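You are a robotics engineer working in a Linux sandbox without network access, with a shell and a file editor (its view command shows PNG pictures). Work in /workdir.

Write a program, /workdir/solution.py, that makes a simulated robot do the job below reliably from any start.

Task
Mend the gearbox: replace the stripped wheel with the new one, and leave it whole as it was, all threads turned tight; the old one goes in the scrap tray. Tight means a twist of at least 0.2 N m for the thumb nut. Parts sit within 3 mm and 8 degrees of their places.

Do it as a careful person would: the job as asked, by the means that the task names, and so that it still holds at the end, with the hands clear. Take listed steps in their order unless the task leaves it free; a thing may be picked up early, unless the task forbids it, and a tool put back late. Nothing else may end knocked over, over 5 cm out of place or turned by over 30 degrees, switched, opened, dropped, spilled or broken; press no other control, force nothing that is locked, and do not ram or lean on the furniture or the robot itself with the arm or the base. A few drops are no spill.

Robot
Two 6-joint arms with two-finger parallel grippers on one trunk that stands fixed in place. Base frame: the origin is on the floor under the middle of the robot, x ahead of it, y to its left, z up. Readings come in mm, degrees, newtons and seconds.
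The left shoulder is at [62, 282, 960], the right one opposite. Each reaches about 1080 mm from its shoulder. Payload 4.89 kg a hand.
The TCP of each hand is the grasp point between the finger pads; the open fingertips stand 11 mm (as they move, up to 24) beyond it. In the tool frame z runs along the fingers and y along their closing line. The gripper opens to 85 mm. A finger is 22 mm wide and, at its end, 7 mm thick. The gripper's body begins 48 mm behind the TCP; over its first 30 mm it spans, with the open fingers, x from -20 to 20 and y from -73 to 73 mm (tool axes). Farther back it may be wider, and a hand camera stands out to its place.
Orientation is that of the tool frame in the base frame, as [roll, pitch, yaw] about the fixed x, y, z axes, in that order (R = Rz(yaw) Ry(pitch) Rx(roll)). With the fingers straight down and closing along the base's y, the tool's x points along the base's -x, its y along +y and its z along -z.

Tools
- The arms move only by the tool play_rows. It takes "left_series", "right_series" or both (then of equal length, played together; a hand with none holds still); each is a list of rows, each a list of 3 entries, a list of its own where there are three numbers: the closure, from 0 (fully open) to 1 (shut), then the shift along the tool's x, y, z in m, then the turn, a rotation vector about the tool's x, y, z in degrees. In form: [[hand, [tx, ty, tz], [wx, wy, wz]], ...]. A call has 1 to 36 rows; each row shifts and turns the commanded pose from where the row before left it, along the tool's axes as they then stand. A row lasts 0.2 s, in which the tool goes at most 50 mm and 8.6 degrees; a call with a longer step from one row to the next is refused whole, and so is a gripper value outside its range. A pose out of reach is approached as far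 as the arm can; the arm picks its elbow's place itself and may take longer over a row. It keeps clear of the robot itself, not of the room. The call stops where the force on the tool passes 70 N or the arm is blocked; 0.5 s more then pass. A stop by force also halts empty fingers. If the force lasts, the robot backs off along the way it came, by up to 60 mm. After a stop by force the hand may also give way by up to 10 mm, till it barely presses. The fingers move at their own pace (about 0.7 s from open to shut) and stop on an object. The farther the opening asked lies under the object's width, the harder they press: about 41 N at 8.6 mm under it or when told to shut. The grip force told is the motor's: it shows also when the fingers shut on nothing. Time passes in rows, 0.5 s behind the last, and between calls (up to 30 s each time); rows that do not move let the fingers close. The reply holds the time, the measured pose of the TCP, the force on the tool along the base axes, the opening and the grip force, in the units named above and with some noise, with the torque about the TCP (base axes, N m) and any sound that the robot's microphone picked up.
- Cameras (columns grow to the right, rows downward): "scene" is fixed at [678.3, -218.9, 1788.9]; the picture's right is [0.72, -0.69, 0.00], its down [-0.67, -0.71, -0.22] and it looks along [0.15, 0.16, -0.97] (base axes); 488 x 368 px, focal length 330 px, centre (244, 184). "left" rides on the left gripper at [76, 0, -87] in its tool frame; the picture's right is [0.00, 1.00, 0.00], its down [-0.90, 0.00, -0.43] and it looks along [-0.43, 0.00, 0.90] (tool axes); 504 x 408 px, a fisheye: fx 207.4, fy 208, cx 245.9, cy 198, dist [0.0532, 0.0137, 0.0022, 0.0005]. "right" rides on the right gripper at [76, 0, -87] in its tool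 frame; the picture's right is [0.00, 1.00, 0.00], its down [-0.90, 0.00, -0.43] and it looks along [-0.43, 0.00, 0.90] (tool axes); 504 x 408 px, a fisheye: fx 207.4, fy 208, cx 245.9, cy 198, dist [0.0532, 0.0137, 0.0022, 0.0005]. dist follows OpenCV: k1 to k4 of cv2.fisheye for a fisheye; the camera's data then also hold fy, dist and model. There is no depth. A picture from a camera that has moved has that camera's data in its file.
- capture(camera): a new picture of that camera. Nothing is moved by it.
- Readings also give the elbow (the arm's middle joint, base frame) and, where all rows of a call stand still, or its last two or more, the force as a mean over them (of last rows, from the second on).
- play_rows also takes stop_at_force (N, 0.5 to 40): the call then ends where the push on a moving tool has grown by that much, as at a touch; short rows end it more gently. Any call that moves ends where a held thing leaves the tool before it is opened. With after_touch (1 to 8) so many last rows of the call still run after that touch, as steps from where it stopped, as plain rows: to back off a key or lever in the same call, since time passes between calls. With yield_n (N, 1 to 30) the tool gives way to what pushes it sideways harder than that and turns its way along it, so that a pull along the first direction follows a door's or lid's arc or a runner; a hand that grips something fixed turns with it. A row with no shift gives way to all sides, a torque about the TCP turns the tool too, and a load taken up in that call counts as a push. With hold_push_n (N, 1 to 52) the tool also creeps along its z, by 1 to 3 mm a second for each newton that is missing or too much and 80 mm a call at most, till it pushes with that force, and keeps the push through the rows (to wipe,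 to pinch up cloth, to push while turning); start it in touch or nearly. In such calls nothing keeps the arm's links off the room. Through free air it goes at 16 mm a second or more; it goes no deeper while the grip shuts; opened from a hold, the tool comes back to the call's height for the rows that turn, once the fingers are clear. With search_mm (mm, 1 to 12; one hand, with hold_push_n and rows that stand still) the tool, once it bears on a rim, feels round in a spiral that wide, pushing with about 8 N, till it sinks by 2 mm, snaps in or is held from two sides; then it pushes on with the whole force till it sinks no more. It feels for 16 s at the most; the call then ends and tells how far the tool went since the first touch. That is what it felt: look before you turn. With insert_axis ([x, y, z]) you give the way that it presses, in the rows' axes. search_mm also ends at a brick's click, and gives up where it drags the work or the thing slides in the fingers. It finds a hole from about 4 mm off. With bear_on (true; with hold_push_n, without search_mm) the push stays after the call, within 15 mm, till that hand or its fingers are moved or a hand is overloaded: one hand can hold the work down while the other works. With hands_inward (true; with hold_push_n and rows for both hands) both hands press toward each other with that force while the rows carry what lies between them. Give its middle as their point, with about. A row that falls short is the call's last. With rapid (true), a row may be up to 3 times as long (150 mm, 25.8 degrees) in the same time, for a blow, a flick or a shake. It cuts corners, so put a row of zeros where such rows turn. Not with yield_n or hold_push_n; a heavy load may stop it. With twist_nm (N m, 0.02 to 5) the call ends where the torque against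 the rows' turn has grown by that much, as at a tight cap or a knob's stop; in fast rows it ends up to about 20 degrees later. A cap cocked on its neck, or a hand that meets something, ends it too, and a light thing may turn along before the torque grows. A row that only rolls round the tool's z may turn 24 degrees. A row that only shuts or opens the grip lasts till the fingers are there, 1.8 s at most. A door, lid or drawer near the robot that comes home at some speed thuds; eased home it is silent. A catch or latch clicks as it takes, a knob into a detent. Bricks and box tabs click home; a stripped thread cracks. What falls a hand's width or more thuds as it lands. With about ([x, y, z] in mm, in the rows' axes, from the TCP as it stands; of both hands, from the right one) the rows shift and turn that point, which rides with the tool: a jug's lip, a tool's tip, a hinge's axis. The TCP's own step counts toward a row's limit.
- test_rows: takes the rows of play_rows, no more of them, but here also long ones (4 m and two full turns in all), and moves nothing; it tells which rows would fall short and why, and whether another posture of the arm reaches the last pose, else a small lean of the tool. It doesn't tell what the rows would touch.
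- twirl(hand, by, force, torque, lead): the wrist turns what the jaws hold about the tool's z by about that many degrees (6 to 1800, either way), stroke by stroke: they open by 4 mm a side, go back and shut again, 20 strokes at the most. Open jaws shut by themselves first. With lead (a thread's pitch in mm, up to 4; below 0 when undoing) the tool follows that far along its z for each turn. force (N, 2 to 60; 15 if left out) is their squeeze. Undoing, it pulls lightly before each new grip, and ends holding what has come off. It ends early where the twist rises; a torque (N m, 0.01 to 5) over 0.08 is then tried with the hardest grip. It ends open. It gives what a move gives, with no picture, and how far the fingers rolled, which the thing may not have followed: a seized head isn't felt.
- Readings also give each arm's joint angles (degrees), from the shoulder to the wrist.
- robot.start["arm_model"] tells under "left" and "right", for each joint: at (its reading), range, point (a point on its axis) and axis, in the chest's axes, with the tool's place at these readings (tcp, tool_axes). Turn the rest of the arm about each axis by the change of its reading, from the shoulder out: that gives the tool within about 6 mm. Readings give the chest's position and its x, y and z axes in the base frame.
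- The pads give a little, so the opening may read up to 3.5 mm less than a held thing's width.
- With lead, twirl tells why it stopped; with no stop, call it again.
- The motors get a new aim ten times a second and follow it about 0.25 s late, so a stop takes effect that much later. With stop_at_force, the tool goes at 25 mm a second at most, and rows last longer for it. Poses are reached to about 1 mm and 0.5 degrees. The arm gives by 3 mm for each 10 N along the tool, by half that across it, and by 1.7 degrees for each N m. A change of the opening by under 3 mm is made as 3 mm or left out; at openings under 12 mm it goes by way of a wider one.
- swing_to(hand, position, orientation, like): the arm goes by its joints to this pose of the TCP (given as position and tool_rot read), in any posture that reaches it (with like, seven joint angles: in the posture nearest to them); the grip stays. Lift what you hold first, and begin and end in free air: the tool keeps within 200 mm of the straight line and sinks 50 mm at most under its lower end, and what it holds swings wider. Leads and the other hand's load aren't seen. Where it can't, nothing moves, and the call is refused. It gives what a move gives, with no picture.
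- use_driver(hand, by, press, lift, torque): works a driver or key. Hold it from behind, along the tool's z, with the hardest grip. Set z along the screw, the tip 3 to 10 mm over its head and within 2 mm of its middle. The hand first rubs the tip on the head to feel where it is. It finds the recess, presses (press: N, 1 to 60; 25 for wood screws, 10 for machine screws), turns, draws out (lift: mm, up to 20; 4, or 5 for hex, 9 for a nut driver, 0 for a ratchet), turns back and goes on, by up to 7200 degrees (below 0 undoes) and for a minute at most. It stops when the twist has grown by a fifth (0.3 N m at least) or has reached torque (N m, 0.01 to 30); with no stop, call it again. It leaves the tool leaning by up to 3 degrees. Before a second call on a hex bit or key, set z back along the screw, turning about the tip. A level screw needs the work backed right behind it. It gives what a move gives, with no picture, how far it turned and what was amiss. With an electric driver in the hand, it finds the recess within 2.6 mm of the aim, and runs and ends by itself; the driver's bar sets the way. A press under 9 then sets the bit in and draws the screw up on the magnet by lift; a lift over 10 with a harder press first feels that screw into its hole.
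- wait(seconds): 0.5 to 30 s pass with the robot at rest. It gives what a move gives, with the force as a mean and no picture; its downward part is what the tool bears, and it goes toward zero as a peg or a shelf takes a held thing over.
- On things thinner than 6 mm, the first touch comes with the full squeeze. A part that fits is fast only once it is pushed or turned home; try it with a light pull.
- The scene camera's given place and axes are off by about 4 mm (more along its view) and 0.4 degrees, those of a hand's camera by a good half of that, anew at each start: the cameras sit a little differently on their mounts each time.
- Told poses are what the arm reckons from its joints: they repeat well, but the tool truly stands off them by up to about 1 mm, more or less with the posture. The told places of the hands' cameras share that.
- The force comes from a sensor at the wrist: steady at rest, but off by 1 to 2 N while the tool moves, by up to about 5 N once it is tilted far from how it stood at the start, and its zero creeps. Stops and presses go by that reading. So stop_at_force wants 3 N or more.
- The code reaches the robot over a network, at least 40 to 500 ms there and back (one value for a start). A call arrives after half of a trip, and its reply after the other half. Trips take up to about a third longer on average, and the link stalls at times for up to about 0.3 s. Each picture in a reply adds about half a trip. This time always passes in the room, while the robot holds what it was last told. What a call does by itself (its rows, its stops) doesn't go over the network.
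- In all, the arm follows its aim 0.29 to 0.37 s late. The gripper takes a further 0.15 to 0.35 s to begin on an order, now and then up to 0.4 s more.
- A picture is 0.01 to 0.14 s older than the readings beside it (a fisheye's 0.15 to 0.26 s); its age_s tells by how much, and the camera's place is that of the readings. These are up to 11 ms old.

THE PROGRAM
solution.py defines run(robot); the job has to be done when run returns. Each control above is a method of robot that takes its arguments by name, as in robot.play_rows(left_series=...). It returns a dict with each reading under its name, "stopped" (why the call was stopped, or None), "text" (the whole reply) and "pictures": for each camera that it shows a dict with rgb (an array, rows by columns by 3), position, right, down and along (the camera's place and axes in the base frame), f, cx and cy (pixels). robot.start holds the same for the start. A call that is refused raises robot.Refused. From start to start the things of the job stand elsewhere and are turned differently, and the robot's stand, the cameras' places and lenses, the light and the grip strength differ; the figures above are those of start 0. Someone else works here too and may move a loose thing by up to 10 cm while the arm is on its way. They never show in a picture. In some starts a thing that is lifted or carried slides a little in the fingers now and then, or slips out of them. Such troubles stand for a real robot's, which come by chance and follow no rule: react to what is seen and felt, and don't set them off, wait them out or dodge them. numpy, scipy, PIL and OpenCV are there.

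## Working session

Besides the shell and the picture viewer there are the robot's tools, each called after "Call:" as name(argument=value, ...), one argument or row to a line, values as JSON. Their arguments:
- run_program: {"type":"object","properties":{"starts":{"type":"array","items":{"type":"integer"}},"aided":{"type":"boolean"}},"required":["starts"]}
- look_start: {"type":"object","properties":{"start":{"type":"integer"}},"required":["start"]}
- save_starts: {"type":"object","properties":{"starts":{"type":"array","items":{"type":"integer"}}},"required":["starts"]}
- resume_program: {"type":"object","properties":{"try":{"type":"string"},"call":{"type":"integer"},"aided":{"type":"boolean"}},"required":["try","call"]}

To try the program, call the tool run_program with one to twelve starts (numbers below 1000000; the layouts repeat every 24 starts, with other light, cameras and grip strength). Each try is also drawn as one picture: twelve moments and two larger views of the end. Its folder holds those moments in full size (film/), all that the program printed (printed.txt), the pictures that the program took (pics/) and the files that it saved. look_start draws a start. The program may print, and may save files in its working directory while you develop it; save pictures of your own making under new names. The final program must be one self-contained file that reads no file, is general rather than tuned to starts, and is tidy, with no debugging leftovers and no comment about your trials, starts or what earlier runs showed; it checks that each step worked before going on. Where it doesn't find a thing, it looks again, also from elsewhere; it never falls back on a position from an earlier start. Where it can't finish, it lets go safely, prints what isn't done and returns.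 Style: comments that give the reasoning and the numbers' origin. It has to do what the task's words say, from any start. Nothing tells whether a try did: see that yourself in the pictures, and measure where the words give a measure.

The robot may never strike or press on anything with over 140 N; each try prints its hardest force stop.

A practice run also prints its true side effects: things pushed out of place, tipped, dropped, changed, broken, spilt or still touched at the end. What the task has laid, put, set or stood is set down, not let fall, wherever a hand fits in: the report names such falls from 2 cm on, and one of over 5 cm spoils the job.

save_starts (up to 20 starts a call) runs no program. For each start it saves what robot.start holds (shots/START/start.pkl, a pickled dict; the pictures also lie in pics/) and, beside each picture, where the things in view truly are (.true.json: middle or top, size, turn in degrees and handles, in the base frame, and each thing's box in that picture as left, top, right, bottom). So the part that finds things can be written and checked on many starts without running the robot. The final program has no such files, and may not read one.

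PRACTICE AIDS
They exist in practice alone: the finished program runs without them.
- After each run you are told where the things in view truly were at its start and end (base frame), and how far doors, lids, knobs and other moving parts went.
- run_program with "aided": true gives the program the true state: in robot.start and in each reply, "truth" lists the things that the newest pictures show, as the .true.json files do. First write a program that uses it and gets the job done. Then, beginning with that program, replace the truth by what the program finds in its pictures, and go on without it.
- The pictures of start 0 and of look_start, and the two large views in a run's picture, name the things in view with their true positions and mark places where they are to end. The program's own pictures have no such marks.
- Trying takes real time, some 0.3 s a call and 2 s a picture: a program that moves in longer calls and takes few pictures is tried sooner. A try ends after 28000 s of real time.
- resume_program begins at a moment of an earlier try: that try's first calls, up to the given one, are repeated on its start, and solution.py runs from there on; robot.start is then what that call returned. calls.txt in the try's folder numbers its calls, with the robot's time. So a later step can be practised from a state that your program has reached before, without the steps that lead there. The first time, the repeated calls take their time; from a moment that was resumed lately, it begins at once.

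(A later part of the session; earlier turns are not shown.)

```bash
cd /workdir && cat src/c_vision.py
```

```text
# ---------------------------------------------------------------------------------------------
# Seeing
# ---------------------------------------------------------------------------------------------

CAMERA = np.array([76.0, 0.0, -87.0])       # a hand camera's place in its tool's frame


def tip_length(gap):
    """How far the fingertips stand past the TCP: they swing on 57 mm links, from 11 mm open."""
    return np.sqrt(57.15 ** 2 - (gap / 2 - 5.4) ** 2) - 32.2


class View:
    """A picture with its camera. Colours are given relative to the table's, which takes out
    each camera's brightness and colour cast."""

    def __init__(self, picture, table, hand=None):
        self.lens = picture
        # A hand's picture tells a place that is up to 2 mm off the one that follows from the
        # tool's reading. The hand is steered by that reading, so it is the one to go by.
        self.told_at = hand.at + hand.axes @ CAMERA if hand else np.array(picture["position"], float)
        self.told_axes = np.array([picture["right"], picture["down"], picture["along"]], float).T
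        self.tool = (hand.at.copy(), hand.axes.copy(), hand.gap) if hand else None
        self.hidden = []        # discs (middle, radius) that hide what lies behind them
        self.mount(hand.mount if hand else np.zeros(6))
        self.image = cv2.GaussianBlur(picture["rgb"].astype(np.float32), (0, 0), 0.7)
        # Most of the working area in front of the robot is bare table in any picture.
        x, y = np.meshgrid(np.arange(660.0, 1040.0, 12.0), np.arange(-540.0, 541.0, 12.0))
        points = np.stack([x, y, np.full_like(x, table)], axis=-1)
        seen = self.sees(points) & self.steep(points)
        colours = self.colour(points)[seen] if seen.sum() > 30 else self.image.reshape(-1, 3)
        self.image /= np.maximum(np.median(colours, axis=0), 10.0)

    def mount(self, error):
        """Correct the told camera pose by a shift and a turn in the camera's own axes."""
        self.calibrated = error.any()
        self.at = self.told_at + self.told_axes @ error[:3]
        self.axes = self.told_axes @ Rotation.from_rotvec(error[3:], degrees=True).as_matrix()

    def project(self, points):
        q = (points - self.at) @ self.axes
        lens = self.lens
        if lens.get("model") == "fisheye":
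            r = np.hypot(q[..., 0], q[..., 1]) + 1e-9
            angle = np.arctan2(r, q[..., 2])
            scale = angle * np.polyval([*lens["dist"][::-1], 1.0], angle ** 2) / r
        else:
            scale = 1.0 / np.maximum(q[..., 2], 1e-3)
        return (lens["cx"] + lens["f"] * scale * q[..., 0],
                lens["cy"] + lens.get("fy", lens["f"]) * scale * q[..., 1])

    def colour(self, points):
        """Colours at a two-dimensional array of points."""
        u, v = self.project(points)
        return cv2.remap(self.image, u.astype(np.float32), v.astype(np.float32), cv2.INTER_LINEAR)

    def steep(self, points):
        """Within 63 degrees of straight down, where things do not hide much behind them."""
        ray = points - self.at
        return np.hypot(ray[..., 0], ray[..., 1]) < -2.0 * ray[..., 2]

    def sees(self, points):
        """In the picture, and not behind the camera's own gripper."""
        u, v = self.project(points)
        height, width = self.image.shape[:2]
        seen = (u > 2) & (u < width - 3) & (v > 2) & (v < height - 3)
        for middle, radius in self.hidden:
            ray = points - self.at
            hit = self.at + ray * ((middle[2] - self.at[2]) / ray[..., 2:])
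            seen &= np.linalg.norm(hit - middle, axis=-1) > radius
        if self.tool is None:
            return seen
        seen &= np.hypot(u - self.lens["cx"], v - self.lens["cy"]) < 0.47 * width
        tcp, axes, gap = self.tool
        eye, ray = (self.at - tcp) @ axes, (points - self.at) @ axes
        tip = tip_length(gap)
        # Where does the ray pass the fingers' front, middle and back? They are 22 mm wide,
        # their links spread behind the pads, and the body begins 48 mm behind the TCP.
        for x in (12.0, 0.0, -11.0):
            share = (x - eye[0]) / np.minimum(ray[..., 0], -1e-6)
            y, z = abs(eye[1] + share * ray[..., 1]), eye[2] + share * ray[..., 2]
            outer = gap / 2 + 14.0 + 1.2 * np.maximum(tip - 22.0 - z, 0.0)
            finger = (z < tip + 2.0) & (y > gap / 2 - 1.0) & (y < outer)
            seen &= ~((share < 1.0) & (finger | (z < -38.0)))
        return seen


def edge_marks(view, edges, pose, span):
    """Seek each model edge within span along its normal.

    Returns the rows that were found, the camera's rays to them, and how many were in sight.
    """
    points, normals = place(pose, edges[:, :3]), edges[:, 3:6] @ turn(pose[3]).T
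    seen = view.sees(points + normals) & view.sees(points - normals)
    edges, points, normals = edges[seen], points[seen], normals[seen]
    if len(edges) == 0:
        return edges, points, 0
    step = 0.2
    offsets = np.arange(-span - 1.0, span + 1.01, step)
    colours = view.colour(points[:, None] + offsets[:, None] * normals[:, None])
    profile = (colours * edges[:, None, 6:]).sum(axis=-1)
    fall = -ndimage.gaussian_filter1d(profile, 0.4 / step, axis=1, order=1, mode="nearest") / step
    # Of two edges alike, prefer the nearer one.
    peak = (fall * np.exp(-0.5 * (offsets / span) ** 2))[:, 2:-2].argmax(axis=1) + 2
    rows = np.arange(len(edges))
    for _ in range(3):
        peak = np.clip(peak + np.sign(fall[rows, peak + 1] - fall[rows, peak - 1]).astype(int)
                       * (np.maximum(fall[rows, peak + 1], fall[rows, peak - 1]) > fall[rows, peak]),
                       1, len(offsets) - 2)
    before, top, after = (fall[rows, peak + k] for k in (-1, 0, 1))
    found = (top > 0.08) & (top >= before) & (top >= after)     # grain stays under 0.05 a mm
    shift = offsets[peak] + step * 0.5 * (after - before) / np.maximum(2 * top - before - after, 1e-6)
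    rays = (points + shift[:, None] * normals - view.at) @ view.axes
    return edges[found], rays[found], len(edges)


def misses(view, edges, rays, pose):
    """How far each marked edge lies off the model's, along its normal."""
    points, normals = place(pose, edges[:, :3]), edges[:, 3:6] @ turn(pose[3]).T
    rays = rays @ view.axes.T
    hits = view.at + rays * ((points[:, 2] - view.at[2]) / rays[:, 2])[:, None]
    return ((hits - points) * normals).sum(axis=1)


def best_overlay(view, kind, guess, span, yaw_span):
    """Coarse pose: try the edge model on a grid of places and yaws round the guess."""
    step = 2.5 if kind.radius > 40 else 1.2
    edges = kind.edges[::2] if kind.radius > 40 else kind.edges
    count = int(np.ceil(span / step))
    shifts = step * np.array([(i, j, 0.0) for i in range(-count, count + 1)
                              for j in range(-count, count + 1)])
    yaw_span = min(yaw_span, kind.symmetry / 2)
    middle = place(guess, kind.middle)
    best, best_score = guess, -np.inf
    for yaw in guess[3] + np.linspace(-yaw_span, yaw_span, int(yaw_span / 1.25) + 1):
        origin = middle - turn(yaw) @ kind.middle
        points = place(np.append(origin, yaw), edges[:, :3]) + shifts[:, None]
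        reach = edges[:, 3:6] @ turn(yaw).T * 0.8 * step
        fall = ((view.colour(points - reach) - view.colour(points + reach)) * edges[:, 6:]).sum(axis=-1)
        scores = (np.tanh(fall / 0.6) * view.sees(points[len(shifts) // 2])).sum(axis=1)
        if scores.max() > best_score:
            best, best_score = np.append(origin + shifts[scores.argmax()], yaw), scores.max()
    return best


def closeness(view, kind, pose):
    edges, rays, _ = edge_marks(view, kind.edges, pose, 1.2)
    return np.maximum(1.0 - misses(view, edges, rays, pose) ** 2, 0.0).sum() if len(edges) else 0.0


def fit(view, kind, guess, span=5.0, yaw_span=5.0):
    """Pose of a thing that lies level near the guess, and the share of its edges that agree."""
    pose = best_overlay(view, kind, np.array(guess, float), span, yaw_span)
    # A camera that is not calibrated may sit several mm off along its view, which scales what it shows.
    free = [0, 1] + [2] * (not view.calibrated) + [3] * (kind.symmetry > 0)
    for reach in (2.5, 1.5, 1.2):
        edges, rays, in_sight = edge_marks(view, kind.edges, pose, reach)
        if len(edges) < 12:
            return pose, 0.0

        def residuals(values):
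            pose[free] = values
            return np.append(misses(view, edges, rays, pose), 0.25 * (pose[2] - guess[2]))

        lowest, highest = np.full(4, -np.inf), np.full(4, np.inf)
        lowest[2], highest[2] = guess[2] - 14.0, guess[2] + 14.0
        pose[free] = least_squares(residuals, pose[free], bounds=(lowest[free], highest[free]),
                                   loss="soft_l1", f_scale=0.4).x
    agreeing = (abs(misses(view, edges, rays, pose)) < 0.9).sum()
    if yaw_span > 3.0:
        pose = max((pose + [0.0, 0.0, 0.0, by] for by in kind.twins), key=lambda p: closeness(view, kind, p))
    pose[2] = guess[2]
    return pose, agreeing / max(in_sight, 0.5 * len(kind.edges))


def fit_mount(views, kind, poses):
    """The hand camera's mounting error, from views of one thing taken at several yaws and
    heights: the error turns with the hand and the thing does not.

    Returns the error, the thing's pose and the median miss of the edges.
    """
    pose = np.mean(poses, axis=0)
    prior = np.array([3.0, 3.0, 3.0, 0.3, 0.3, 0.3])    # the told size of the error

    def residuals(values):
        pose[[0, 1, 3]] = values[6:]
        for view in views:
            view.mount(values[:6])
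        return np.concatenate([misses(view, *mark, pose) for view, mark in zip(views, marks)]
                              + [0.5 * values[:6] / prior])

    values = np.concatenate([np.zeros(6), pose[[0, 1, 3]]])
    for reach in (3.0, 1.5):
        marks = [edge_marks(view, kind.edges, own, reach)[:2] for view, own in zip(views, poses)]
        values = least_squares(residuals, values, loss="soft_l1", f_scale=0.3).x
        miss = np.median(abs(residuals(values)))
        poses = [pose] * len(views)
    return values[:6], pose, miss


# The table as seen from above, in cells of 2.5 mm: all that the arms can reach of it.
CELL = 2.5
GRID = np.stack(np.meshgrid(np.arange(520.0, 1180.0, CELL), np.arange(-700.0, 700.0, CELL),
                            indexing="ij"), axis=-1)


def from_above(view, z):
    points = np.dstack([GRID, np.full(GRID.shape[:2], z)])
    return view.colour(points), view.sees(points) & view.steep(points)


def blobs(view, kind, z):
    """Places where a disc of the kind's size and colour lies with bare table round it.

    The table round it tells a part from its picture on the leaflet. Returns (score, xy) pairs.
    """
    colours, seen = from_above(view, z + kind.face)
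    count = int((kind.radius * 1.3 + 16.0) / CELL)
    r = CELL * np.hypot(*np.mgrid[-count:count + 1, -count:count + 1])

    def share(mask, where):
        kernel = where.astype(np.float32) / where.sum()
        return cv2.filter2D((mask & seen).astype(np.float32), -1, kernel)

    own = kind.colour(colours)
    rim = (r > kind.radius * 1.3 + 4.0) & (r <= count * CELL)
    inside = share(own, r < kind.radius)
    round_it = share(seen, rim) + 1e-3
    score = inside * (1.0 - share(own, rim) / round_it) * share(is_table(colours), rim) / round_it
    score *= round_it > 0.4
    peaks = (score == ndimage.maximum_filter(score, int(2 * kind.radius / CELL))) & (score > 0.2)
    return [(score[i, j], GRID[i, j]) for i, j in np.argwhere(peaks)]



def table_top(views, z):
    """Which cells lie within the table's near edge and its two ends.

    Shaded floor can have the table's colour. But an edge is a long straight step that falls on
    the same cells from every camera, which nothing on the floor does.
    """
    steps, weight = np.zeros(GRID.shape[:2]), np.zeros(GRID.shape[:2])
    for view in views:
        colours, seen = from_above(view, z)
        seen = ndimage.binary_erosion(seen, iterations=3)
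        # The spread of colour over 12 mm, which takes in the cameras' errors; grain has under 0.1.
        spread = ndimage.morphological_gradient(colours, size=(5, 5, 1)).max(axis=-1)
        steps += seen * np.clip((spread - 0.1) / 0.15, 0.0, 1.0)
        weight += seen
    inside = np.ones(weight.shape, bool)
    for outward, band in ((180.0, abs(GRID[..., 1]) < 450.0), (90.0, GRID[..., 1] > 400.0),
                          (-90.0, GRID[..., 1] < -400.0)):
        used = band & inside & (GRID[..., 0] < 1000.0) & (weight > 0)
        lines = []
        for angle in outward + np.arange(-8.0, 8.1, 0.5):
            out = GRID @ heading(angle)[:2]
            bins = ((out[used] - out.min()) / CELL).astype(int)
            # A line that is seen over less than 300 mm counts for less.
            cells = np.maximum(np.bincount(bins), 300.0 / CELL)
            share = ndimage.uniform_filter1d(np.bincount(bins, steps[used] / weight[used]) / cells, 3)
            lines.append((share.max(), angle, out.min() + CELL * share.argmax()))
        share, angle, offset = max(lines)
        if share > 0.55:
            inside &= GRID @ heading(angle)[:2] < offset - 5.0
    return inside
```

```bash
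cd /workdir && cat src/d_hand.py src/z_dev.py build.sh sm.sh mkexp.sh
```

```text
# ---------------------------------------------------------------------------------------------
# Moving
# ---------------------------------------------------------------------------------------------

STILL = [0.0, 0.0, 0.0]
OPEN, SHUT = 85.0, 0.0
ROLL_ROW = 23.5         # a row that only rolls may turn 24 degrees
ROLL_LIMIT = 166.0      # the last joint ends at 175 degrees either way
# Upper arm and forearm add up to 817 mm (arm_model). At 800 the elbow is still bent by 23
# degrees, enough to move cleanly in every direction; a look may use nearly all of it.
WORK_STRETCH, FULL_STRETCH = 800.0, 807.0


def attitude(yaw, lean=0.0):
    """Tool axes: fingers down, closing across the heading `yaw`, the camera behind them, and
    the fingertips swung forward by `lean`. Leaning so keeps the pads upright."""
    return turn(yaw) @ Rotation.from_euler("y", -lean, degrees=True).as_matrix() @ np.diag([-1.0, 1.0, -1.0])


def closure(gap):
    return float(np.clip(1.0 - gap / OPEN, 0.0, 1.0))


class Hand:
    """One arm with its gripper and camera."""

    def __init__(self, robot, side):
        self.robot, self.side = robot, side
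        self.sign = 1.0 if side == "left" else -1.0
        self.base = np.add(robot.start["chest position"], robot.start["arm_model"][side]["point"][0])
        self.mount = np.zeros(6)
        self.load = None            # the kind of part held
        self.grip = None            # that part's origin in the tool's frame, and its yaw to the tool
        self.level_lean = 0.0       # the lean at which it hangs level
        self.read(robot.start)
        self.asked_gap = self.gap
        # Rows count from the commanded pose, which no reading tells, so it is followed here.
        self.aim_at, self.aim_axes = self.at.copy(), self.axes.copy()

    def read(self, reply):
        side = self.side
        self.at = np.array(reply[side + "_position"], float)
        self.axes = Rotation.from_euler("xyz", reply[side + "_tool_rot"], degrees=True).as_matrix()
        self.gap = reply[side + "_finger_gap"]
        self.force = np.array(reply.get(side + "_mean force", reply[side + "_wrist_force"]), float)
        self.torque = np.array(reply[side + "_ft_torque"], float)
        self.joints = reply[side + "_joint angles"]
        # The first and the last joint tell which full turn the yaw is in.
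        by_joints = self.sign * (self.joints[6] - self.joints[0])
        self.yaw = by_joints + wrap(bearing(self.axes[:, 1]) - 90.0 - by_joints)
        self.lean = np.degrees(np.arctan2(self.axes[:, 2] @ heading(self.yaw), -self.axes[2, 2]))

    # ----- reach -----

    def wrist(self, tcp, yaw, lean=0.0):
        """The three wrist joints' places and the heading of the arm's plane.

        From arm_model: the last joint lies 242 mm behind the TCP and 134 mm inward of the arm's
        plane; a link of 100 mm, square to the tool, leads to the joint before it.
        """
        along = attitude(yaw, lean)[:, 2]
        last = tcp - 242.0 * along
        offset = np.degrees(np.arcsin(min(134.0 / apart(last, self.base), 1.0)))
        plane = bearing(last - self.base) + self.sign * offset
        link = np.cross(along, heading(plane + 90.0))
        middle = last - 100.0 * link / np.linalg.norm(link)
        return last, middle, middle + self.sign * 134.0 * heading(plane + 90.0), plane

    def stretch(self, tcp, yaw=0.0, lean=0.0):
        return np.linalg.norm(self.wrist(tcp, yaw, lean)[2] - self.base)

    def easy_yaw(self, tcp):
        """The yaw at which the last joint stands in the middle of its range."""
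        return self.wrist(tcp, 0.0)[3]

    def kept_yaw(self, tcp):
        """The present yaw, or the nearest to it that the last joint allows at that place."""
        easy = self.easy_yaw(tcp)
        spare = ROLL_LIMIT - 16.0 - abs(self.lean)
        return float(np.clip(self.yaw, easy - spare, easy + spare))

    def reaches(self, tcp, yaw=None, lean=0.0, limit=WORK_STRETCH):
        easy = self.easy_yaw(tcp)
        yaw = easy if yaw is None else yaw
        return abs(yaw - easy) < ROLL_LIMIT - 0.5 * abs(lean) and self.stretch(tcp, yaw, lean) < limit

    def balls(self, tcp, yaw, lean, gap):
        """Hand and wrist as balls (x, y, z, radius); the first six are the fingers."""
        tip, half = tip_length(gap), gap / 2
        finger = [(0, s * y, z, r) for y, z, r in ((half + 3, tip - 10, 13), (half + 6, tip - 28, 14),
                                                   (half + 18, tip - 48, 19)) for s in (-1, 1)]
        body = [(0, s * y, z, 22) for y, z in ((half + 30, -45), (45, -68)) for s in (-1, 1)]
        body += [(0, 0, z, r) for z, r in ((-75, 40), (-105, 42), (-140, 45), (-180, 48))]
        camera = [(76, 0, -92, 32), (55, 0, -120, 28)]
        own = np.array(finger + body + camera, float)
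        own[:, :3] = tcp + own[:, :3] @ attitude(yaw, lean).T
        last, middle, first, _ = self.wrist(tcp, yaw, lean)
        joints = [last, last - 35.0 * attitude(yaw, lean)[:, 2], (last + middle) / 2, middle,
                  (middle + first) / 2, first]
        return np.vstack([own, [np.append(point, 60.0) for point in joints]])

    # ----- rows -----

    def rows_through(self, poses, gap):
        rows, at, axes = [], self.aim_at, self.aim_axes
        for next_at, next_axes in poses:
            rows.append([closure(gap), (axes.T @ (next_at - at) / 1000.0).tolist(),
                         Rotation.from_matrix(axes.T @ next_axes).as_rotvec(degrees=True).tolist()])
            at, axes = next_at, next_axes
        return rows

    def play(self, rows, **options):
        """Play rows; returns why they were stopped, or None."""
        for first in range(0, len(rows), 36):
            batch = rows[first:first + 36]
            reply = self.robot.play_rows(**{self.side + "_series": batch}, **options)
            self.read(reply)
            for _, shift, roll in batch:
                self.aim_at = self.aim_at + self.aim_axes @ shift * 1000.0
                self.aim_axes = self.aim_axes @ Rotation.from_rotvec(roll, degrees=True).as_matrix()
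            stopped = reply["stopped"] or ("out of reach" if "out of reach" in reply["text"] else None)
            self.follow_aim(stopped)
            # The pads give by up to 3.5 mm; fingers that have shut further hold nothing.
            if self.load and self.gap < self.load.width - 5.0:
                raise Slipped(self.load.name)
            if stopped:
                return stopped
        return None

    def can_follow(self, waypoints):
        """Would the arm get through these (tcp, yaw, lean), with the other arm where it is?"""
        starts = [(self.aim_at, self.yaw, self.lean), *waypoints]
        poses = [pose for start, end in zip(starts, waypoints) for pose in self.line(start, end)]
        rows = self.rows_through(poses[::-1][::len(poses) // 36 + 1][::-1], self.asked_gap)
        return "fall short" not in self.robot.test_rows(**{self.side + "_series": rows})["text"]

    def follow_aim(self, stopped):
        """A stop puts the commanded pose where the tool got to. Otherwise a free tool stands
        within 0.7 mm of it, so the readings only nudge the reckoning; a loaded one stands
        off by up to 0.6 mm a newton."""
        error = self.at - self.aim_at
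        twist = Rotation.from_matrix(self.aim_axes.T @ self.axes).as_rotvec(degrees=True)
        if stopped or np.linalg.norm(error) > 4.0 + 0.7 * np.linalg.norm(self.force):
            self.aim_at, self.aim_axes = self.at.copy(), self.axes.copy()
        elif np.linalg.norm(self.force) < 3.0:
            self.aim_at = self.at - np.clip(0.8 * error, -0.7, 0.7)
            rest = Rotation.from_rotvec(-np.clip(0.8 * twist, -0.3, 0.3), degrees=True)
            self.aim_axes = self.axes @ rest.as_matrix()

    def line(self, start, end, step=40.0):
        """Poses along a straight line between two (tcp, yaw, lean), one for each row."""
        (at, yaw, lean), (to, to_yaw, to_lean) = start, end
        turning = np.hypot(to_yaw - yaw, to_lean - lean)
        count = int(np.ceil(max(np.linalg.norm(to - at) / step, turning / 7.5, 1.0)))
        shares = np.arange(1, count + 1) / count
        if np.linalg.norm(to - at) > 50.0:      # ease in and out, for the sake of what is carried
            shares = np.concatenate([[shares[0] / 3], shares[:-1], [1 - shares[0] / 3, 1.0]])
        return [(at + s * (to - at), attitude(yaw + s * (to_yaw - yaw), lean + s * (to_lean - lean)))
                for s in shares]

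    def roll_rows(self, by, gap, sink=0.0, row=ROLL_ROW):
        """Rows that raise the yaw by `by` (the tool's z points down) while sinking along z."""
        count = int(np.ceil(abs(by) / row))
        return [[closure(gap), [0.0, 0.0, sink / count / 1000.0], [0.0, 0.0, -by / count]]] * count

    def move(self, to=None, yaw=None, lean=None, gap=None, step=40.0, rest=0, **options):
        """Go straight to a pose and stand for `rest` rows. Returns why it stopped, or None."""
        to = self.aim_at if to is None else np.array(to, float)
        yaw = self.yaw if yaw is None else yaw
        lean = round(self.lean / 5.0) * 5.0 if lean is None else lean     # leans go in fives
        lean = self.level_lean if self.load else lean
        self.asked_gap = self.asked_gap if gap is None else gap
        if abs(yaw - self.yaw) > 45.0 and abs(self.lean) < 2.0 and lean == 0.0:
            # Rolling on the spot is three times as fast; keep within the joint's range here.
            easy = self.easy_yaw(self.at)
            by = np.clip(yaw, easy - ROLL_LIMIT, easy + ROLL_LIMIT) - self.yaw
            if abs(by) > 1.0:
                self.play(self.roll_rows(by, self.asked_gap))
        poses = self.line((self.aim_at, self.yaw, self.lean), (to, yaw, lean), step)
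        rows = self.rows_through(poses, self.asked_gap) + [[closure(self.asked_gap), STILL, STILL]] * rest
        return self.play(rows, **options)

    def go(self, to=None, yaw=None, lean=None, gap=None, **options):
        """A move through free air, which has to arrive."""
        to = self.aim_at if to is None else np.array(to, float)
        for _ in range(2):
            stopped = self.move(to, yaw, lean, gap, **options)
            turned = yaw is None or abs(self.yaw - yaw) < 3.0
            if np.linalg.norm(self.at - to) < 4.0 and turned:
                return
            if stopped and "force" in stopped:
                break
            if stopped and (apart(self.at, to) > 6.0 or not turned):
                # Between two poses at the end of the reach the straight way may leave it.
                inward = 50.0 * heading(bearing(self.base - to))
                self.move(self.at + inward)
                self.move(at_height(to + inward, max(to[2], self.at[2])), yaw, lean, gap)
        raise Unfinished(f"the {self.side} hand did not get to {np.round(to)} ({stopped})")

    def travel(self, to, yaw, lean, floor, gap=None, **options):
        """Up to the height `floor` if below it, across, then down."""
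        to = np.array(to, float)
        yaw = self.kept_yaw(to) if yaw is None else yaw
        if self.at[2] < floor - 3.0:
            self.go(at_height(self.aim_at, floor), step=20.0)
        if to[2] < floor - 3.0:
            self.go(at_height(to, floor), yaw, lean, gap)
        self.go(to, yaw, lean, gap, **options)

    def align(self, to, yaw):
        """The joints move in steps worth about 1.2 mm at the tool, so correct by the reading."""
        self.move(to, yaw, step=10.0)
        for _ in range(3):
            error = at_height(to - self.at, 0.0)
            if np.linalg.norm(error) < 0.55 and abs(yaw - self.yaw) < 0.4:
                break
            self.move(self.aim_at + 0.7 * error, yaw)

    def feel_to(self, z, force=4.0, step=2.0, **options):
        """Go straight up or down to a height, but stop at a touch. True if it touched."""
        count = int(np.ceil(abs(z - self.aim_at[2]) / step)) + 1
        shift = self.aim_axes.T @ [0.0, 0.0, (z - self.aim_at[2]) / count / 1000.0]
        rows = [[closure(self.asked_gap), shift.tolist(), STILL]] * count
        return self.play(rows, stop_at_force=force, **options) is not None

    def set_gap(self, gap):
        self.asked_gap = gap
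        self.play([[closure(gap), STILL, STILL]] * 3)

    def settle(self):
        """Stand still and read the force as a mean."""
        self.read(self.robot.wait(seconds=0.5))
        return self

    def view(self, table):
        return View(self.robot.capture(camera=self.side)["pictures"][self.side], table, self)

    # ----- the held part -----

    def hold(self, kind, pose):
        self.load, self.level_lean = kind, round(self.lean / 5.0) * 5.0
        self.grip = self.axes.T @ (pose[:3] - self.at), pose[3] - self.yaw

    def held_pose(self):
        return np.append(self.at + self.axes @ self.grip[0], self.yaw + self.grip[1])

    def tcp_for(self, point, yaw):
        """Where the TCP has to be for the held part's origin to lie at a point."""
        return point[:3] - attitude(yaw, self.level_lean) @ self.grip[0]

    def release(self, gap):
        self.load = None
        self.set_gap(gap)




# ===== development wrapper =====
import functools as _ft, traceback as _tb
np.set_printoptions(precision=2, suppress=True, linewidth=200)
import builtins as _b
_F=open('log.txt','w')
def print(*a,**k): _b.print(*a,file=_F,flush=True,**k)
_G={'t':0,'truth':[],'n':0}
_NAMES={'cover':'gear cover','housing':'gear housing','bush':'bronze bush'}
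def _truth(kind,pose):
    c=place(pose,kind.middle); t=[x for x in _G['truth'] if x['name']==_NAMES.get(kind.name,kind.name) and 'centre' in x]
    if not t: return ''
    t=min(t,key=lambda x:apart(x['centre'],c))
    return 'err %s dz %.1f yaw %.1f tilt %s'%(c[:2]-t['centre'][:2],pose[2]-t['foot_top_z'][0],wrap(pose[3]-t['yaw'],kind.symmetry) if kind.symmetry else 0,t['tilt'])
class _Robot:
    def __init__(s,r): s.r=r; s.start=r.start; s.Refused=r.Refused
    def __getattr__(s,name):
        f=getattr(s.r,name)
        def g(**kw):
            r=f(**kw); _G['t']=r.get('time',_G['t']); _G['n']+=1
            if name=='capture': _G['truth']=r.get('truth',[])
            extra=[l for l in r['text'].split('\n') if not l.startswith(('time','chest','left_','right_','truth','left joints','right joints')) and l.strip()]
            extra=[l for l in extra if 'changed by as much' not in l and 'grew by the amount' not in l and not l.startswith(('pictures','taken'))]
            if name=='test_rows' and 'fall short' not in r['text'] and _G.setdefault('tr',0): extra=[]
            if name=='test_rows': _G['tr']=1
            if extra: print('   !%.0f #%d %s'%(_G['t'],_G['n'],name),' | '.join(extra)[:300])
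            return r
        return g
_fit=fit
def fit(view,kind,guess,span=5.0,yaw_span=5.0):
    p,q=_fit(view,kind,guess,span,yaw_span); print('   fit%.0f #%d'%(_G['t'],_G['n']),kind.name,p,'q%.2f'%q,_truth(kind,p)); return p,q
_fm=fit_mount
def fit_mount(*a):
    r=_fm(*a); print('   mount',*r); return r
def _log(cls,name,show):
    f=getattr(cls,name)
    @_ft.wraps(f)
    def g(self,*a,**k):
        try: r=f(self,*a,**k)
        except Exception as e:
            print('  %s%.0f raised %r'%(name,_G['t'],e)); raise
        print('  %s %.0f #%d'%(name,_G['t'],_G['n']),show(self,a,k,r)); return r
    setattr(cls,name,g)
_h=lambda h:'%s %s y%.1f l%.1f F%s T%.2f gap%.1f'%(h.side[0],h.at,h.yaw,h.lean,h.force,h.torque[2],h.gap)
_log(Hand,'feel_to',lambda s,a,k,r:'to %.1f %s %s %s'%(a[0],k or '',r,_h(s)))
_log(Hand,'align',lambda s,a,k,r:'%s err %s %.1f'%(s.side[0],s.at-a[0],s.yaw-a[1]))
_log(Job,'stroke',lambda s,a,k,r:'%.0f %s %.1f e%s %s'%(*r,s.worker.at-a[0],_h(s.worker)))
_play=Hand.play
def _p(self,rows,**k):
    try: r=_play(self,rows,**k)
    except Slipped as e:
        print('  SLIP %.0f #%d'%(_G['t'],_G['n']),e,_h(self))
        t=self.robot.capture(camera=self.side).get('truth',[])+self.robot.capture(camera='scene').get('truth',[])
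        print('    ',[(x['centre'],x['tilt']) for x in t if x['name']==_NAMES.get(str(e),str(e))])
        raise
    if len(rows)==2 and rows[0][0]==1 and -4.1<-rows[0][2][2]<-3: print('    T%.2f'%self.torque[2],end='')
    return r
Hand.play=_p
_log(Job,'steady',lambda s,a,k,r:'%s %s %s'%(r,a[1],_h(a[0])))
_log(Job,'grasp',lambda s,a,k,r:'%s %s grip %s'%(a[1].name,_h(a[0]),a[0].grip[0]))
_log(Job,'seat',lambda s,a,k,r:'%s'%r)
_log(Job,'park',lambda s,a,k,r:'%s %s'%(s.carried,s.lying.get(s.carried)))
_log(Job,'retrieve',lambda s,a,k,r:'%s %s'%(s.carried,s.lying.get(s.carried)))
_log(Job,'wheel_in_tray',lambda s,a,k,r:'%s'%r)
_log(Job,'measure_held',lambda s,a,k,r:'HELD %s'%(None if r is None else r-a[0].held_pose()))
_pers=Job.persist
def _pe(s,step,a): print('STEP',step.__name__,a); return _pers(s,step,a)
Job.persist=_pe
_log(Job,'survey',lambda s,a,k,r:'')
_log(Job,'prepare',lambda s,a,k,r:'worker %s table %.1f %s'%(s.worker.side,s.table,s.lying))
_log(Job,'slide_box',lambda s,a,k,r:'%s -> %s'%(a[0],s.box))
_run=run
def run(robot):
    try: _run(_Robot(robot))
    except Exception:
        print('CRASH',_G['t'],_G['n'],_tb.format_exc()[-900:])
        for c in ('left','right','scene'): robot.capture(camera=c)
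    _F.close()
#!/bin/bash
cd /workdir; cat src/[a-y]_*.py > clean.py
if [ "$1" = final ]; then cp clean.py solution.py; else cat clean.py $1 src/z_dev.py > solution.py; fi; python3 -m py_compile solution.py
#!/bin/bash
# summary of a run: sm.sh NNN
cd /workdir; for r in $(ls -dv runs/$1_start*); do echo "== $r $(grep -c . $r/calls.txt) calls $(tail -1 $r/calls.txt | cut -d' ' -f2)s last: $(grep STEP $r/log.txt | tail -1) | $(grep -o 'twist of [0-9.]*' $r/log.txt | cut -d' ' -f3 | tr '\n' ' ')"; grep -v '^\.\.\.' $r/log.txt | grep -A1 'SLIP' | grep -v '^--' | cut -c1-200;  grep -v '^\.\.\.' $r/log.txt | grep '^   !\|raised\|Error\|^<run\|retrieve\|False$\|steady.*False\|Not done\|not done' | grep -v 'every row' | cut -c1-200 | head -${2:-8}; done
#!/bin/bash
# mkexp.sh RUN 'extra python' [exp file]
cd /workdir; m=$(grep -o 'mount \[[^]]*\]' runs/$1/log.txt | head -1 | sed 's/mount \[//;s/\]//' | xargs | tr ' ' ','); t=$(grep -o 'table [0-9.]*' runs/$1/log.txt | head -1 | cut -d' ' -f2); w=$(grep -o 'worker [a-z]*' runs/$1/log.txt | head -1 | cut -d' ' -f2)
(cat exp_common.py; echo "MOUNT=[$m]; TAB=$t; SIDE='$w'; $2"; cat ${3:-exp.py}) > exp_all.py; ./build.sh exp_all.py
```

```bash
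cd /workdir && sed -n 1,470p src/e_job.py
```

```text
# ---------------------------------------------------------------------------------------------
# The job
# ---------------------------------------------------------------------------------------------

# Over the table: a held part's underside when carried, 8 mm clear of the gearbox's top, and
# the TCP of an empty hand, whose tips then clear it by 13 mm or more.
CARRY, ROAM = BOX_TOP + 8.0, BOX_TOP + 38.0
NUT_FREE_GAP = 34.0     # 4.5 mm beside the nut; the turning fingers stay 9 mm off the boss
NUT_SPIN_GAP = 19.0     # squeezes with about 20 N, ample for a free-running nut
THREAD = 6.3            # a nut set on its stud stands this far over its seat
STROKE = 325.0          # nearly the whole range of the last joint
TIGHT = 0.2             # asked by the task
TIGHTEN_TO = 0.28       # leaves room for the torque reading's noise of 0.03 N m
SWEEP = 50.0            # of a stroke under load, with the helper close by
STEADY_PUSH = 20.0      # the housing alone turns at 0.19 N m; under this push at over 0.6

SWERVES = sorted(np.arange(-90.0, 91.0, 15.0), key=abs)     # yaws to try, from the wanted one

NUTS = {f"thumb nut {number}": stud for number, stud in enumerate(STUDS, 1)}
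KINDS = {kind.name: kind for kind in (OLD_WHEEL, NEW_WHEEL, BUSH, COVER, TRAY)} | dict.fromkeys(NUTS, NUT)
# Where each part's underside belongs, in the gearbox's frame.
PLACES = {name: np.array([0.0, 0.0, z]) for name, z in (
    (OLD_WHEEL.name, WHEEL_SEAT), (NEW_WHEEL.name, WHEEL_SEAT), (BUSH.name, WHEEL_SEAT + WHEEL_FACE),
    (COVER.name, HOUSING_TOP))} | {name: stud + [0.0, 0.0, COVER_TOP] for name, stud in NUTS.items()}


class Job:
    def __init__(self, robot):
        self.robot = robot
        self.hands = [Hand(robot, "left"), Hand(robot, "right")]
        self.worker, self.helper = self.hands
        self.table = TABLE
        self.top = None             # cells within the table's edges
        self.bare = None            # those of them last seen as bare table
        self.box = None             # pose of the housing
        self.home = None            # where the housing is to be left
        self.fitted = {OLD_WHEEL.name, BUSH.name, COVER.name, *NUTS}    # parts in the gearbox
        self.lying = {}             # name -> pose of the things on the table
        self.carried = None         # name of the part that was gripped last

    @property
    def covered(self):
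        return COVER.name in self.fitted

    # ----- looking -----

    def other(self, hand):
        return self.hands[hand is self.hands[0]]

    def rest(self, hand):
        """Back from the table, clear of all that the other hand reaches."""
        to = np.array([440.0, hand.sign * 370.0, self.table + 320.0])
        if np.linalg.norm(hand.at - to) > 20.0:
            hand.travel(to, 0.0, 0.0, self.floor(hand) + 30.0, gap=None if hand.load else OPEN)

    def picture(self, hand):
        view = hand.view(self.table)
        if hand.load:
            middle = place(hand.held_pose(), hand.load.middle + [0.0, 0.0, hand.load.face])
            view.hidden.append((middle, 1.3 * hand.load.radius))
        return view

    def survey(self, again=0):
        """Views of the whole table: from both hands, from elsewhere each time, and the scene's.

        They also give the map of bare table.
        """
        x, y, z, lean = ((700.0, 290.0, 300.0, 20.0), (760.0, 170.0, 260.0, 10.0), (700.0, 400.0, 340.0, 30.0))[again % 3]
        views = []
        for hand in sorted(self.hands, key=lambda h: -h.at[0]):
            hand.travel([x, hand.sign * y, self.table + z], 0.0, lean, self.floor(hand) + 30.0,
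                        gap=None if hand.load else OPEN, rest=2)
            views.append(self.picture(hand))
            self.rest(hand)
        views.append(View(self.robot.capture(camera="scene")["pictures"]["scene"], self.table))
        if self.top is None:
            self.top = table_top(views, self.table)
        # A tall thing hides the table behind it from one camera only, so pool the views.
        votes = np.zeros(self.top.shape)
        for view in views:
            colours, seen = from_above(view, self.table)
            votes += seen * np.where(is_table(colours), 1.0, -0.9)
        self.bare = ndimage.binary_closing(votes > 0, iterations=2) & self.top     # specks are grain
        return views

    def look_pose(self, hand, point, ahead, height, yaw=None):
        """A pose in reach with the point `height` past the TCP and `ahead` toward the camera,
        where the fingers hide none of it; upright and near the present yaw if that can be.

        A loaded hand may not lean to get farther, so it looks from where it gets to.
        """
        easy = hand.easy_yaw(point)
        yaw = hand.yaw if yaw is None else yaw
        yaws = sorted([yaw, *(easy + np.arange(-150.0, 151.0, 15.0))], key=lambda y: abs(y - yaw))
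        choices = [(lean, 0.0) for lean in (0.0, 15.0, 30.0, 45.0)]
        if hand.load:
            choices = [(hand.level_lean, short) for short in (0.0, 30.0, 60.0, 90.0, 120.0)]
        for (lean, short), yaw in itertools.product(choices, yaws):
            tcp = point - attitude(yaw, lean) @ [ahead, 0.0, height] - short * heading(easy)
            tcp[2] = max(tcp[2], self.floor(hand))
            if hand.reaches(tcp, yaw, lean, FULL_STRETCH):
                return tcp, yaw, lean
        return None

    def floor(self, hand):
        """The lowest height at which the TCP may travel."""
        return self.table + (CARRY + hand.load.depth if hand.load else ROAM)

    def look(self, hand, kind, guess, span=8.0, yaw_span=10.0, yaw=None, height=0.0):
        """Go over a thing and measure its pose. Returns the pose or None, and the view."""
        point = place(guess, kind.middle + [0.0, 0.0, kind.face])
        ahead = 45.0 + (0.0 if not hand.load else 10.0 + hand.load.radius)
        where = self.look_pose(hand, point, ahead, 50.0 + height, yaw)
        if where is None:
            return None, None
        self.make_way(hand)
        # A picture is up to 0.26 s old, so the arm stands for two rows first.
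        hand.travel(*where, self.floor(hand), gap=None if hand.load else OPEN, rest=2)
        view = self.picture(hand)
        pose, agreement = fit(view, kind, guess, span, yaw_span)
        if agreement < kind.agreement:
            # It may have been moved a little and still be in this picture.
            for _, xy in sorted(blobs(view, kind, guess[2]), key=lambda b: apart(b[1], point))[:2]:
                if apart(xy, point) < 130.0 and not self.taken(xy, kind, guess):
                    pose, agreement = fit(view, kind, self.pose_at(kind, xy, guess[2]), 10.0, 180.0)
                    if agreement >= kind.agreement:
                        break
        if agreement < kind.agreement:
            return None, view
        if apart(place(pose, kind.middle), point) > 20.0:       # seen at a slant: look squarely
            return self.look(hand, kind, pose, 6.0, 6.0, yaw, height)
        return pose, view

    def make_way(self, hand):
        self.rest(self.other(hand))

    @staticmethod
    def pose_at(kind, xy, z):
        return np.append(at_height(xy, z) - kind.middle, 0.0)

    def taken(self, xy, kind, but):
        """Is this the place of another known thing than the one last seen at `but`?"""
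        things = [(place(pose, KINDS[name].middle), KINDS[name].radius)
                  for name, pose in self.lying.items() if but is None or apart(pose, but) > 1.0]
        if self.box is not None and kind is not HOUSING and (kind is not COVER or not self.covered):
            things.append((place(self.box, BOX_MIDDLE), 60.0))
        return any(apart(xy, middle) < radius for middle, radius in things)

    def nearer(self, point):
        return min(self.hands, key=lambda hand: apart(point, hand.base))

    def search(self, kind, z, last=None, hand=None):
        """Find a thing anywhere on the table: spot it from afar, then make sure from close by."""
        for again in range(3):
            spots = sorted((b for view in self.survey(again) for b in blobs(view, kind, z)),
                           key=lambda b: -b[0])
            tried = []
            for _, xy in spots:
                if self.taken(xy, kind, last) or any(apart(xy, t) < 25.0 for t in tried) or len(tried) > 3:
                    continue
                tried.append(xy)
                guess = self.pose_at(kind, xy, z)
                for looker in ([hand] if hand else []) + [self.nearer(xy)]:
                    pose, view = self.look(looker, kind, guess, 14.0, 180.0, height=kind.stand_off)
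                    if pose is not None:
                        return pose
                    if view is not None:
                        break
        raise Unfinished(f"the {kind.name} is nowhere to be seen")

    def find(self, name, hand):
        """Measure a thing on the table, with this hand if it gets there; search if it is gone."""
        kind = KINDS[name]
        pose = None
        for looker in (hand, self.other(hand)) if name in self.lying else ():
            pose, view = self.look(looker, kind, self.lying[name], 10.0, 180.0, height=kind.stand_off)
            if view is not None:
                break
        if pose is None:
            pose = self.search(kind, self.table, self.lying.get(name), hand)
        self.lying[name] = pose
        return pose

    def find_box(self, yaw=None, moved_by_me=False):
        """Measure the gearbox with the worker's camera, by its cover or by its open top."""
        kind, up = (COVER, HOUSING_TOP) if self.covered else (HOUSING, 0.0)
        lift = np.array([0.0, 0.0, up, 0.0])
        pose, view = self.look(self.worker, kind, self.box + lift, 8.0, 15.0, yaw)
        if pose is None:
            found = self.search(kind, self.table + up, hand=self.worker)
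            pose, view = self.look(self.worker, kind, found, yaw=yaw)
            if pose is None:
                raise Unfinished("the worker's camera does not make out the gearbox")
        pose = pose - lift
        pose[3] = self.box[3] + wrap(pose[3] - self.box[3])
        if apart(pose, self.box) > 15.0 and not moved_by_me:
            self.home = self.home + pose - self.box     # someone else wants it there now
        self.box = pose
        return view

    # ----- getting ready -----

    def prepare(self):
        """Find the things, choose the worker, feel the table and calibrate the worker's camera."""
        views = self.survey()
        for kind in (NEW_WHEEL, TRAY):
            spots = [b for view in views for b in blobs(view, kind, self.table)]
            if spots:
                self.lying[kind.name] = self.pose_at(kind, max(spots, key=lambda b: b[0])[1], self.table)
        spots = [b for view in views for b in blobs(view, COVER, self.table + HOUSING_TOP)]
        cover = None
        if spots:
            xy = max(spots, key=lambda b: b[0])[1]
            guess = self.pose_at(COVER, xy, self.table + HOUSING_TOP)
            cover = self.look(self.nearer(xy), COVER, guess, 14.0, 180.0, height=30.0)[0]
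        if cover is None:
            cover = self.search(COVER, self.table + HOUSING_TOP)
        self.box = cover - [0.0, 0.0, HOUSING_TOP, 0.0]
        self.home = self.box.copy()
        self.worker = min(self.hands, key=lambda hand: self.box_stretch(hand, self.box))
        self.helper = self.other(self.worker)
        self.feel_table()
        self.find_box()
        self.bring_box_into_reach()
        self.calibrate()

    def box_stretch(self, hand, box):
        """The most that the arm has to stretch for a nut carried over its stud."""
        return max(hand.stretch(stud + [0.0, 0.0, CARRY + NUT.depth]) for stud in place(box, STUDS))

    def feel_table(self):
        hand = self.worker
        for _ in range(3):
            spot = self.free_spot([(hand, 0.0)], NUT.room)
            if spot is None:
                self.survey(1)
                continue
            self.make_way(hand)
            hand.travel(at_height(spot, self.table + ROAM), None, 0.0, self.floor(hand), gap=NUT.width)
            hand.feel_to(self.table + 40.0, step=5.0)
            touched = hand.feel_to(self.table + 10.0)
            height = hand.at[2] - tip_length(hand.gap)
            hand.go(at_height(hand.at, self.table + ROAM))
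            if touched and abs(height - self.table) < 12.0:     # else it met a thing, or nothing
                for pose in (self.box, self.home, *self.lying.values()):
                    pose[2] = height
                self.table = height
                return
            self.survey()
        raise Unfinished("the table was not felt where it is seen")

    def calibrate(self):
        """The camera sits some 2 mm off its told place, twice what the fits allow."""
        hand = self.worker
        for _ in range(3):
            easy = hand.easy_yaw(self.box[:3])
            views, poses = [], []
            for yaw, height in ((135.0, 0.0), (45.0, 0.0), (0.0, 90.0), (-45.0, 0.0), (-135.0, 0.0)):
                guess = self.box + [0.0, 0.0, HOUSING_TOP, 0.0]
                pose, view = self.look(hand, COVER, guess, yaw=easy + yaw, height=height)
                if pose is not None:
                    views.append(view)
                    poses.append(pose + [0.0, 0.0, 0.0, guess[3] - pose[3] + wrap(pose[3] - guess[3])])
            if len(views) >= 4 and np.ptp(poses, axis=0)[:2].max() < 15.0:
                mount, pose, miss = fit_mount(views, COVER, poses)
                if miss < 0.4:
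                    hand.mount, self.box = mount, pose - [0.0, 0.0, HOUSING_TOP, 0.0]
                    return
            self.find_box()
        raise Unfinished("the hand camera could not be calibrated")

    def bring_box_into_reach(self):
        """A nut can only be turned by an upright hand; draw the box nearer if one is too far."""
        if self.box_stretch(self.worker, self.box) < WORK_STRETCH + 3.0:
            return
        inward = bearing(self.worker.base - self.box[:3])
        for distance, swerve in itertools.product(np.arange(10.0, 170.0, 5.0), (0, 25, -25, 50, -50)):
            box = self.box + np.append(distance * heading(inward + swerve), 0.0)
            if self.box_stretch(self.worker, box) < WORK_STRETCH - 3.0 and self.room_for_box(box):
                return self.slide_box(box)
        raise Unfinished("there is no room for the gearbox within reach")

    def room_for_box(self, box):
        return all(apart(place(box, part), place(pose, KINDS[name].middle))
                   > radius + 1.25 * KINDS[name].radius
                   for name, pose in self.lying.items() for part, radius in ((BOX_MIDDLE, 80.0), (EYE, 22.0)))

    def slide_box(self, to):
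        """Slide the shut gearbox over the table by its boss, which is gripped between the nuts."""
        hand = self.worker
        if len(self.fitted & set(NUTS)) == 0:
            raise Unfinished("the open gearbox is out of reach")
        boss = self.box + [0.0, 0.0, HOUSING_TOP, 0.0]
        yaw, lean = self.grasp_attitude(hand, COVER, [boss, to + boss - self.box], self.box[3] + 90.0)
        if yaw is None:
            raise Unfinished("the gearbox is out of reach")
        self.grasp(hand, COVER, boss, yaw, lean)
        yaw += to[3] - self.box[3]
        try:
            # It slides at about 3 N; four times that means that something is in its way.
            hand.move(at_height(hand.tcp_for(to, yaw), hand.aim_at[2]), yaw, step=4.0, stop_at_force=12.0)
        except Slipped:
            pass        # it stays on the table, and the look below tells where
        self.box = np.append(at_height(hand.held_pose(), self.table), hand.held_pose()[3])
        hand.release(COVER.width + 14.0)
        self.find_box(moved_by_me=True)

    # ----- picking and laying down -----

    def free_spot(self, reach, room, near=None, kept=()):
        """The nearest place with `room` of bare table all round, or None.

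        reach: the hands that have to get there, each with its lean; kept: discs (middle, radius)
        to keep clear of as well.
        """
        bare = self.bare.copy()
        things = [(place(pose, KINDS[name].middle), 1.25 * KINDS[name].radius)
                  for name, pose in self.lying.items()] + list(kept)
        for box in (self.box, self.home):
            things += [(place(box, BOX_MIDDLE), 80.0), (place(box, EYE), 22.0)]
        for middle, radius in things:
            bare &= np.linalg.norm(GRID - middle[:2], axis=-1) > radius
        clear = ndimage.distance_transform_edt(np.pad(bare, 1))[1:-1, 1:-1] * CELL
        near = place(self.box, BOX_MIDDLE) if near is None else near
        spots = GRID[::2, ::2][clear[::2, ::2] > room]
        for xy in spots[np.argsort(np.linalg.norm(spots - near[:2], axis=1))]:
            # The margin on the reach lets the hand look at the thing and set it down off its middle.
            tcp = at_height(xy, self.table + 115.0)
            if all(hand.reaches(tcp, None, lean, WORK_STRETCH - 25.0) for hand, lean in reach):
                return at_height(xy, self.table)
        return None

    @staticmethod
    def grasp_point(kind, pose, yaw, lean):
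        """The pads' last 16 mm do the holding, so lean about their middle, 16.5 mm past the TCP."""
        pads = pose[:3] + [0.0, 0.0, kind.depth - 16.5 + 6.0 * np.sin(np.radians(abs(lean)))]
        return pads - 16.5 * attitude(yaw, lean)[:, 2]

    def posts(self, but):
        """The things on the table, but one, as upright posts (x, y, top, radius)."""
        def block(pose, middle, half, top):
            x, y = np.meshgrid(*(np.linspace(8.0 - h, h - 8.0, int(h / 5.0)) for h in half))
            tops = np.column_stack([x.ravel(), y.ravel(), np.full(x.size, top)]) + middle
            return [(*point, 8.0) for point in place(pose, tops)]

        def post(pose, at, top, radius):
            return [(*place(pose, at + np.array([0.0, 0.0, top])), radius)]

        posts = block(self.box, BOX_MIDDLE, BOX_HALF, COVER_TOP if self.covered else HOUSING_TOP)
        posts += post(self.box, EYE, 24.0, 20.0) + post(self.box, 0.0, BOX_TOP, 22.0 if self.covered else 15.0)
        for name, stud in NUTS.items():
            posts += post(self.box, stud, BOX_TOP, NUT.radius if name in self.fitted else 3.0)
        for name, pose in self.lying.items():
            kind = KINDS[name]
            if kind is TRAY:
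                posts += block(pose, 0.0, TRAY_HALF, TRAY_TOP)
            elif name != but:
                posts += post(pose, kind.middle, kind.face, 1.2 * kind.radius)
                posts += post(pose, 0.0, kind.depth - 8.0, kind.width / 2)
        return np.array(posts)

    def grasp_attitude(self, hand, kind, poses, best=None, loose=None):
        """The least lean, and a yaw, with which the hand reaches a part at all of these poses.

        best: the yaw to be preferred, or its opposite; loose: the part's name if it lies loose at
        the first pose, where the hand has to keep clear of what happens to be round it.
        """
        easy = hand.easy_yaw(max(poses, key=lambda pose: apart(pose, hand.base))[:3])
        best = easy if best is None else easy + wrap(best - easy, 180.0)
        posts = self.posts(loose) if loose else None
        ways = []
        for lean, swerve in itertools.product((0.0, 10.0, 20.0, 30.0, 40.0), SWERVES if loose else [0.0]):
            yaw = (easy if lean else best) + swerve
            points = [self.grasp_point(kind, pose, yaw, lean) for pose in poses]
            if all(hand.reaches(at_height(p, self.table + CARRY + kind.depth), yaw, lean, WORK_STRETCH + 4.0)
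                   for p in points):
                room = headroom(hand.balls(points[0], yaw, lean, kind.width + 14.0), posts) if loose else 0.0
                # The balls are some 4 mm larger than the fingers; a lean is worth 1 mm of room.
                ways.append((min(room, 0.0) - lean / 10.0, yaw, lean))
        return max(ways, key=lambda way: way[0])[1:] if ways else (None, None)

    def grasp(self, hand, kind, pose, yaw, lean=0.0):
        """Shut the fingers on a part. Raises Missed if they do not find it there."""
        tcp = self.grasp_point(kind, pose, yaw, lean)
        slack = 14.0 if hand.mount.any() else 22.0      # more for a camera that is not calibrated
        self.make_way(hand)
        hand.travel(tcp + [0.0, 0.0, 24.0], yaw, lean, self.floor(hand), gap=kind.width + slack)
        blocked = hand.feel_to(tcp[2] + 4.0, step=5.0)
        if not blocked:
            hand.align(tcp + [0.0, 0.0, 3.0], yaw)
            hand.feel_to(tcp[2])
            hand.set_gap(SHUT)
        if blocked or abs(hand.gap - kind.width) > 3.5:
            hand.release(kind.width + slack)
            raise Missed(kind.name)
        # Shutting has centred the part between the pads.
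        across = hand.axes[:, 1]
        hand.hold(kind, pose + np.append(across * ((hand.at - pose[:3]) @ across), 0.0))

    def lift(self, hand):
        """Draw the held part straight up; parts weigh 2.2 N at most, so 9 N means it is caught."""
        free = self.floor(hand)
        if hand.feel_to(min(hand.at[2] + 30.0, free), force=9.0, step=3.0):
            if hand.feel_to(free, force=9.0, yield_n=1.5):
                raise Unfinished(f"the {hand.load.name} is stuck")

    def set_down(self, hand, point, yaw=None):
        """Lower the held part until what lies at that height bears it, and let go.

        Returns the part's pose, or None if it met something else first.
        """
        kind, lean = hand.load, hand.level_lean
        yaw = hand.kept_yaw(point) if yaw is None else yaw
        tcp = hand.tcp_for(point, yaw)
        self.make_way(hand)
        hand.travel(at_height(tcp, self.floor(hand)), yaw, lean, self.floor(hand))
        force = 6.0 if kind is COVER else 4.0       # the table first takes over the cover's 2.2 N
        touched = hand.feel_to(tcp[2] + 6.0, force, step=5.0) or hand.feel_to(tcp[2] - 6.0, force)
        if not touched or hand.at[2] > tcp[2] + 12.0:
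            return None
        pose = np.append(at_height(hand.held_pose(), point[2]), hand.held_pose()[3])
        hand.release(kind.width + 14.0)
        hand.go(at_height(hand.aim_at, self.table + ROAM), step=20.0)
        return pose

    def parking_spot(self, hand, near):
        """Best is a place where the worker can take the held part again without leaning."""
        room, own = hand.load.room, (hand, hand.level_lean)
        # The cover needs most room, so the nuts leave its place alone if they can.
        for_cover = self.free_spot([own], COVER.room) if hand.load is NUT and self.covered else None
        wishes = [] if for_cover is None else [(0.0, [(for_cover, 80.0)])]
        for lean, kept in wishes + [(0.0, []), (20.0, [])]:
            spot = self.free_spot([own, (self.worker, lean)], room, near, kept)
            if spot is not None:
                return spot
        return None

    def park(self, hand, near=None):
        """Lay the held part on bare table."""
        kind = hand.load
        for attempt in range(4):
            spot = self.parking_spot(hand, near)
            if spot is not None:
                yaw = hand.easy_yaw(spot) if hand.level_lean else hand.kept_yaw(spot)
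                pose = self.set_down(hand, spot - turn(yaw + hand.grip[1]) @ kind.middle, yaw)
                if pose is not None:
                    self.lying[self.carried] = pose
                    return
            self.survey(attempt)
        raise Unfinished(f"there is no free place for the {kind.name}")

    def pick_up(self, name, hand, pose, yaw, lean=0.0):
        self.grasp(hand, KINDS[name], pose, yaw, lean)
        self.carried = name
        self.lying.pop(name, None)
        self.fitted.discard(name)
        taken = self.measure_held(hand) if hand is self.worker else None
        if taken is not None:
            hand.hold(hand.load, taken)
        self.lift(hand)

    def fetch(self, name, yaw):
        """Take a part from the table with the worker upright. A part that lies too far for that
        is first laid nearer, by the worker leaning or else by the helper.

        `yaw` gives the best yaw for the hand from the part's pose.
        """
        kind, hand = KINDS[name], self.worker
        for _ in range(5):
            pose = self.find(name, hand)
```

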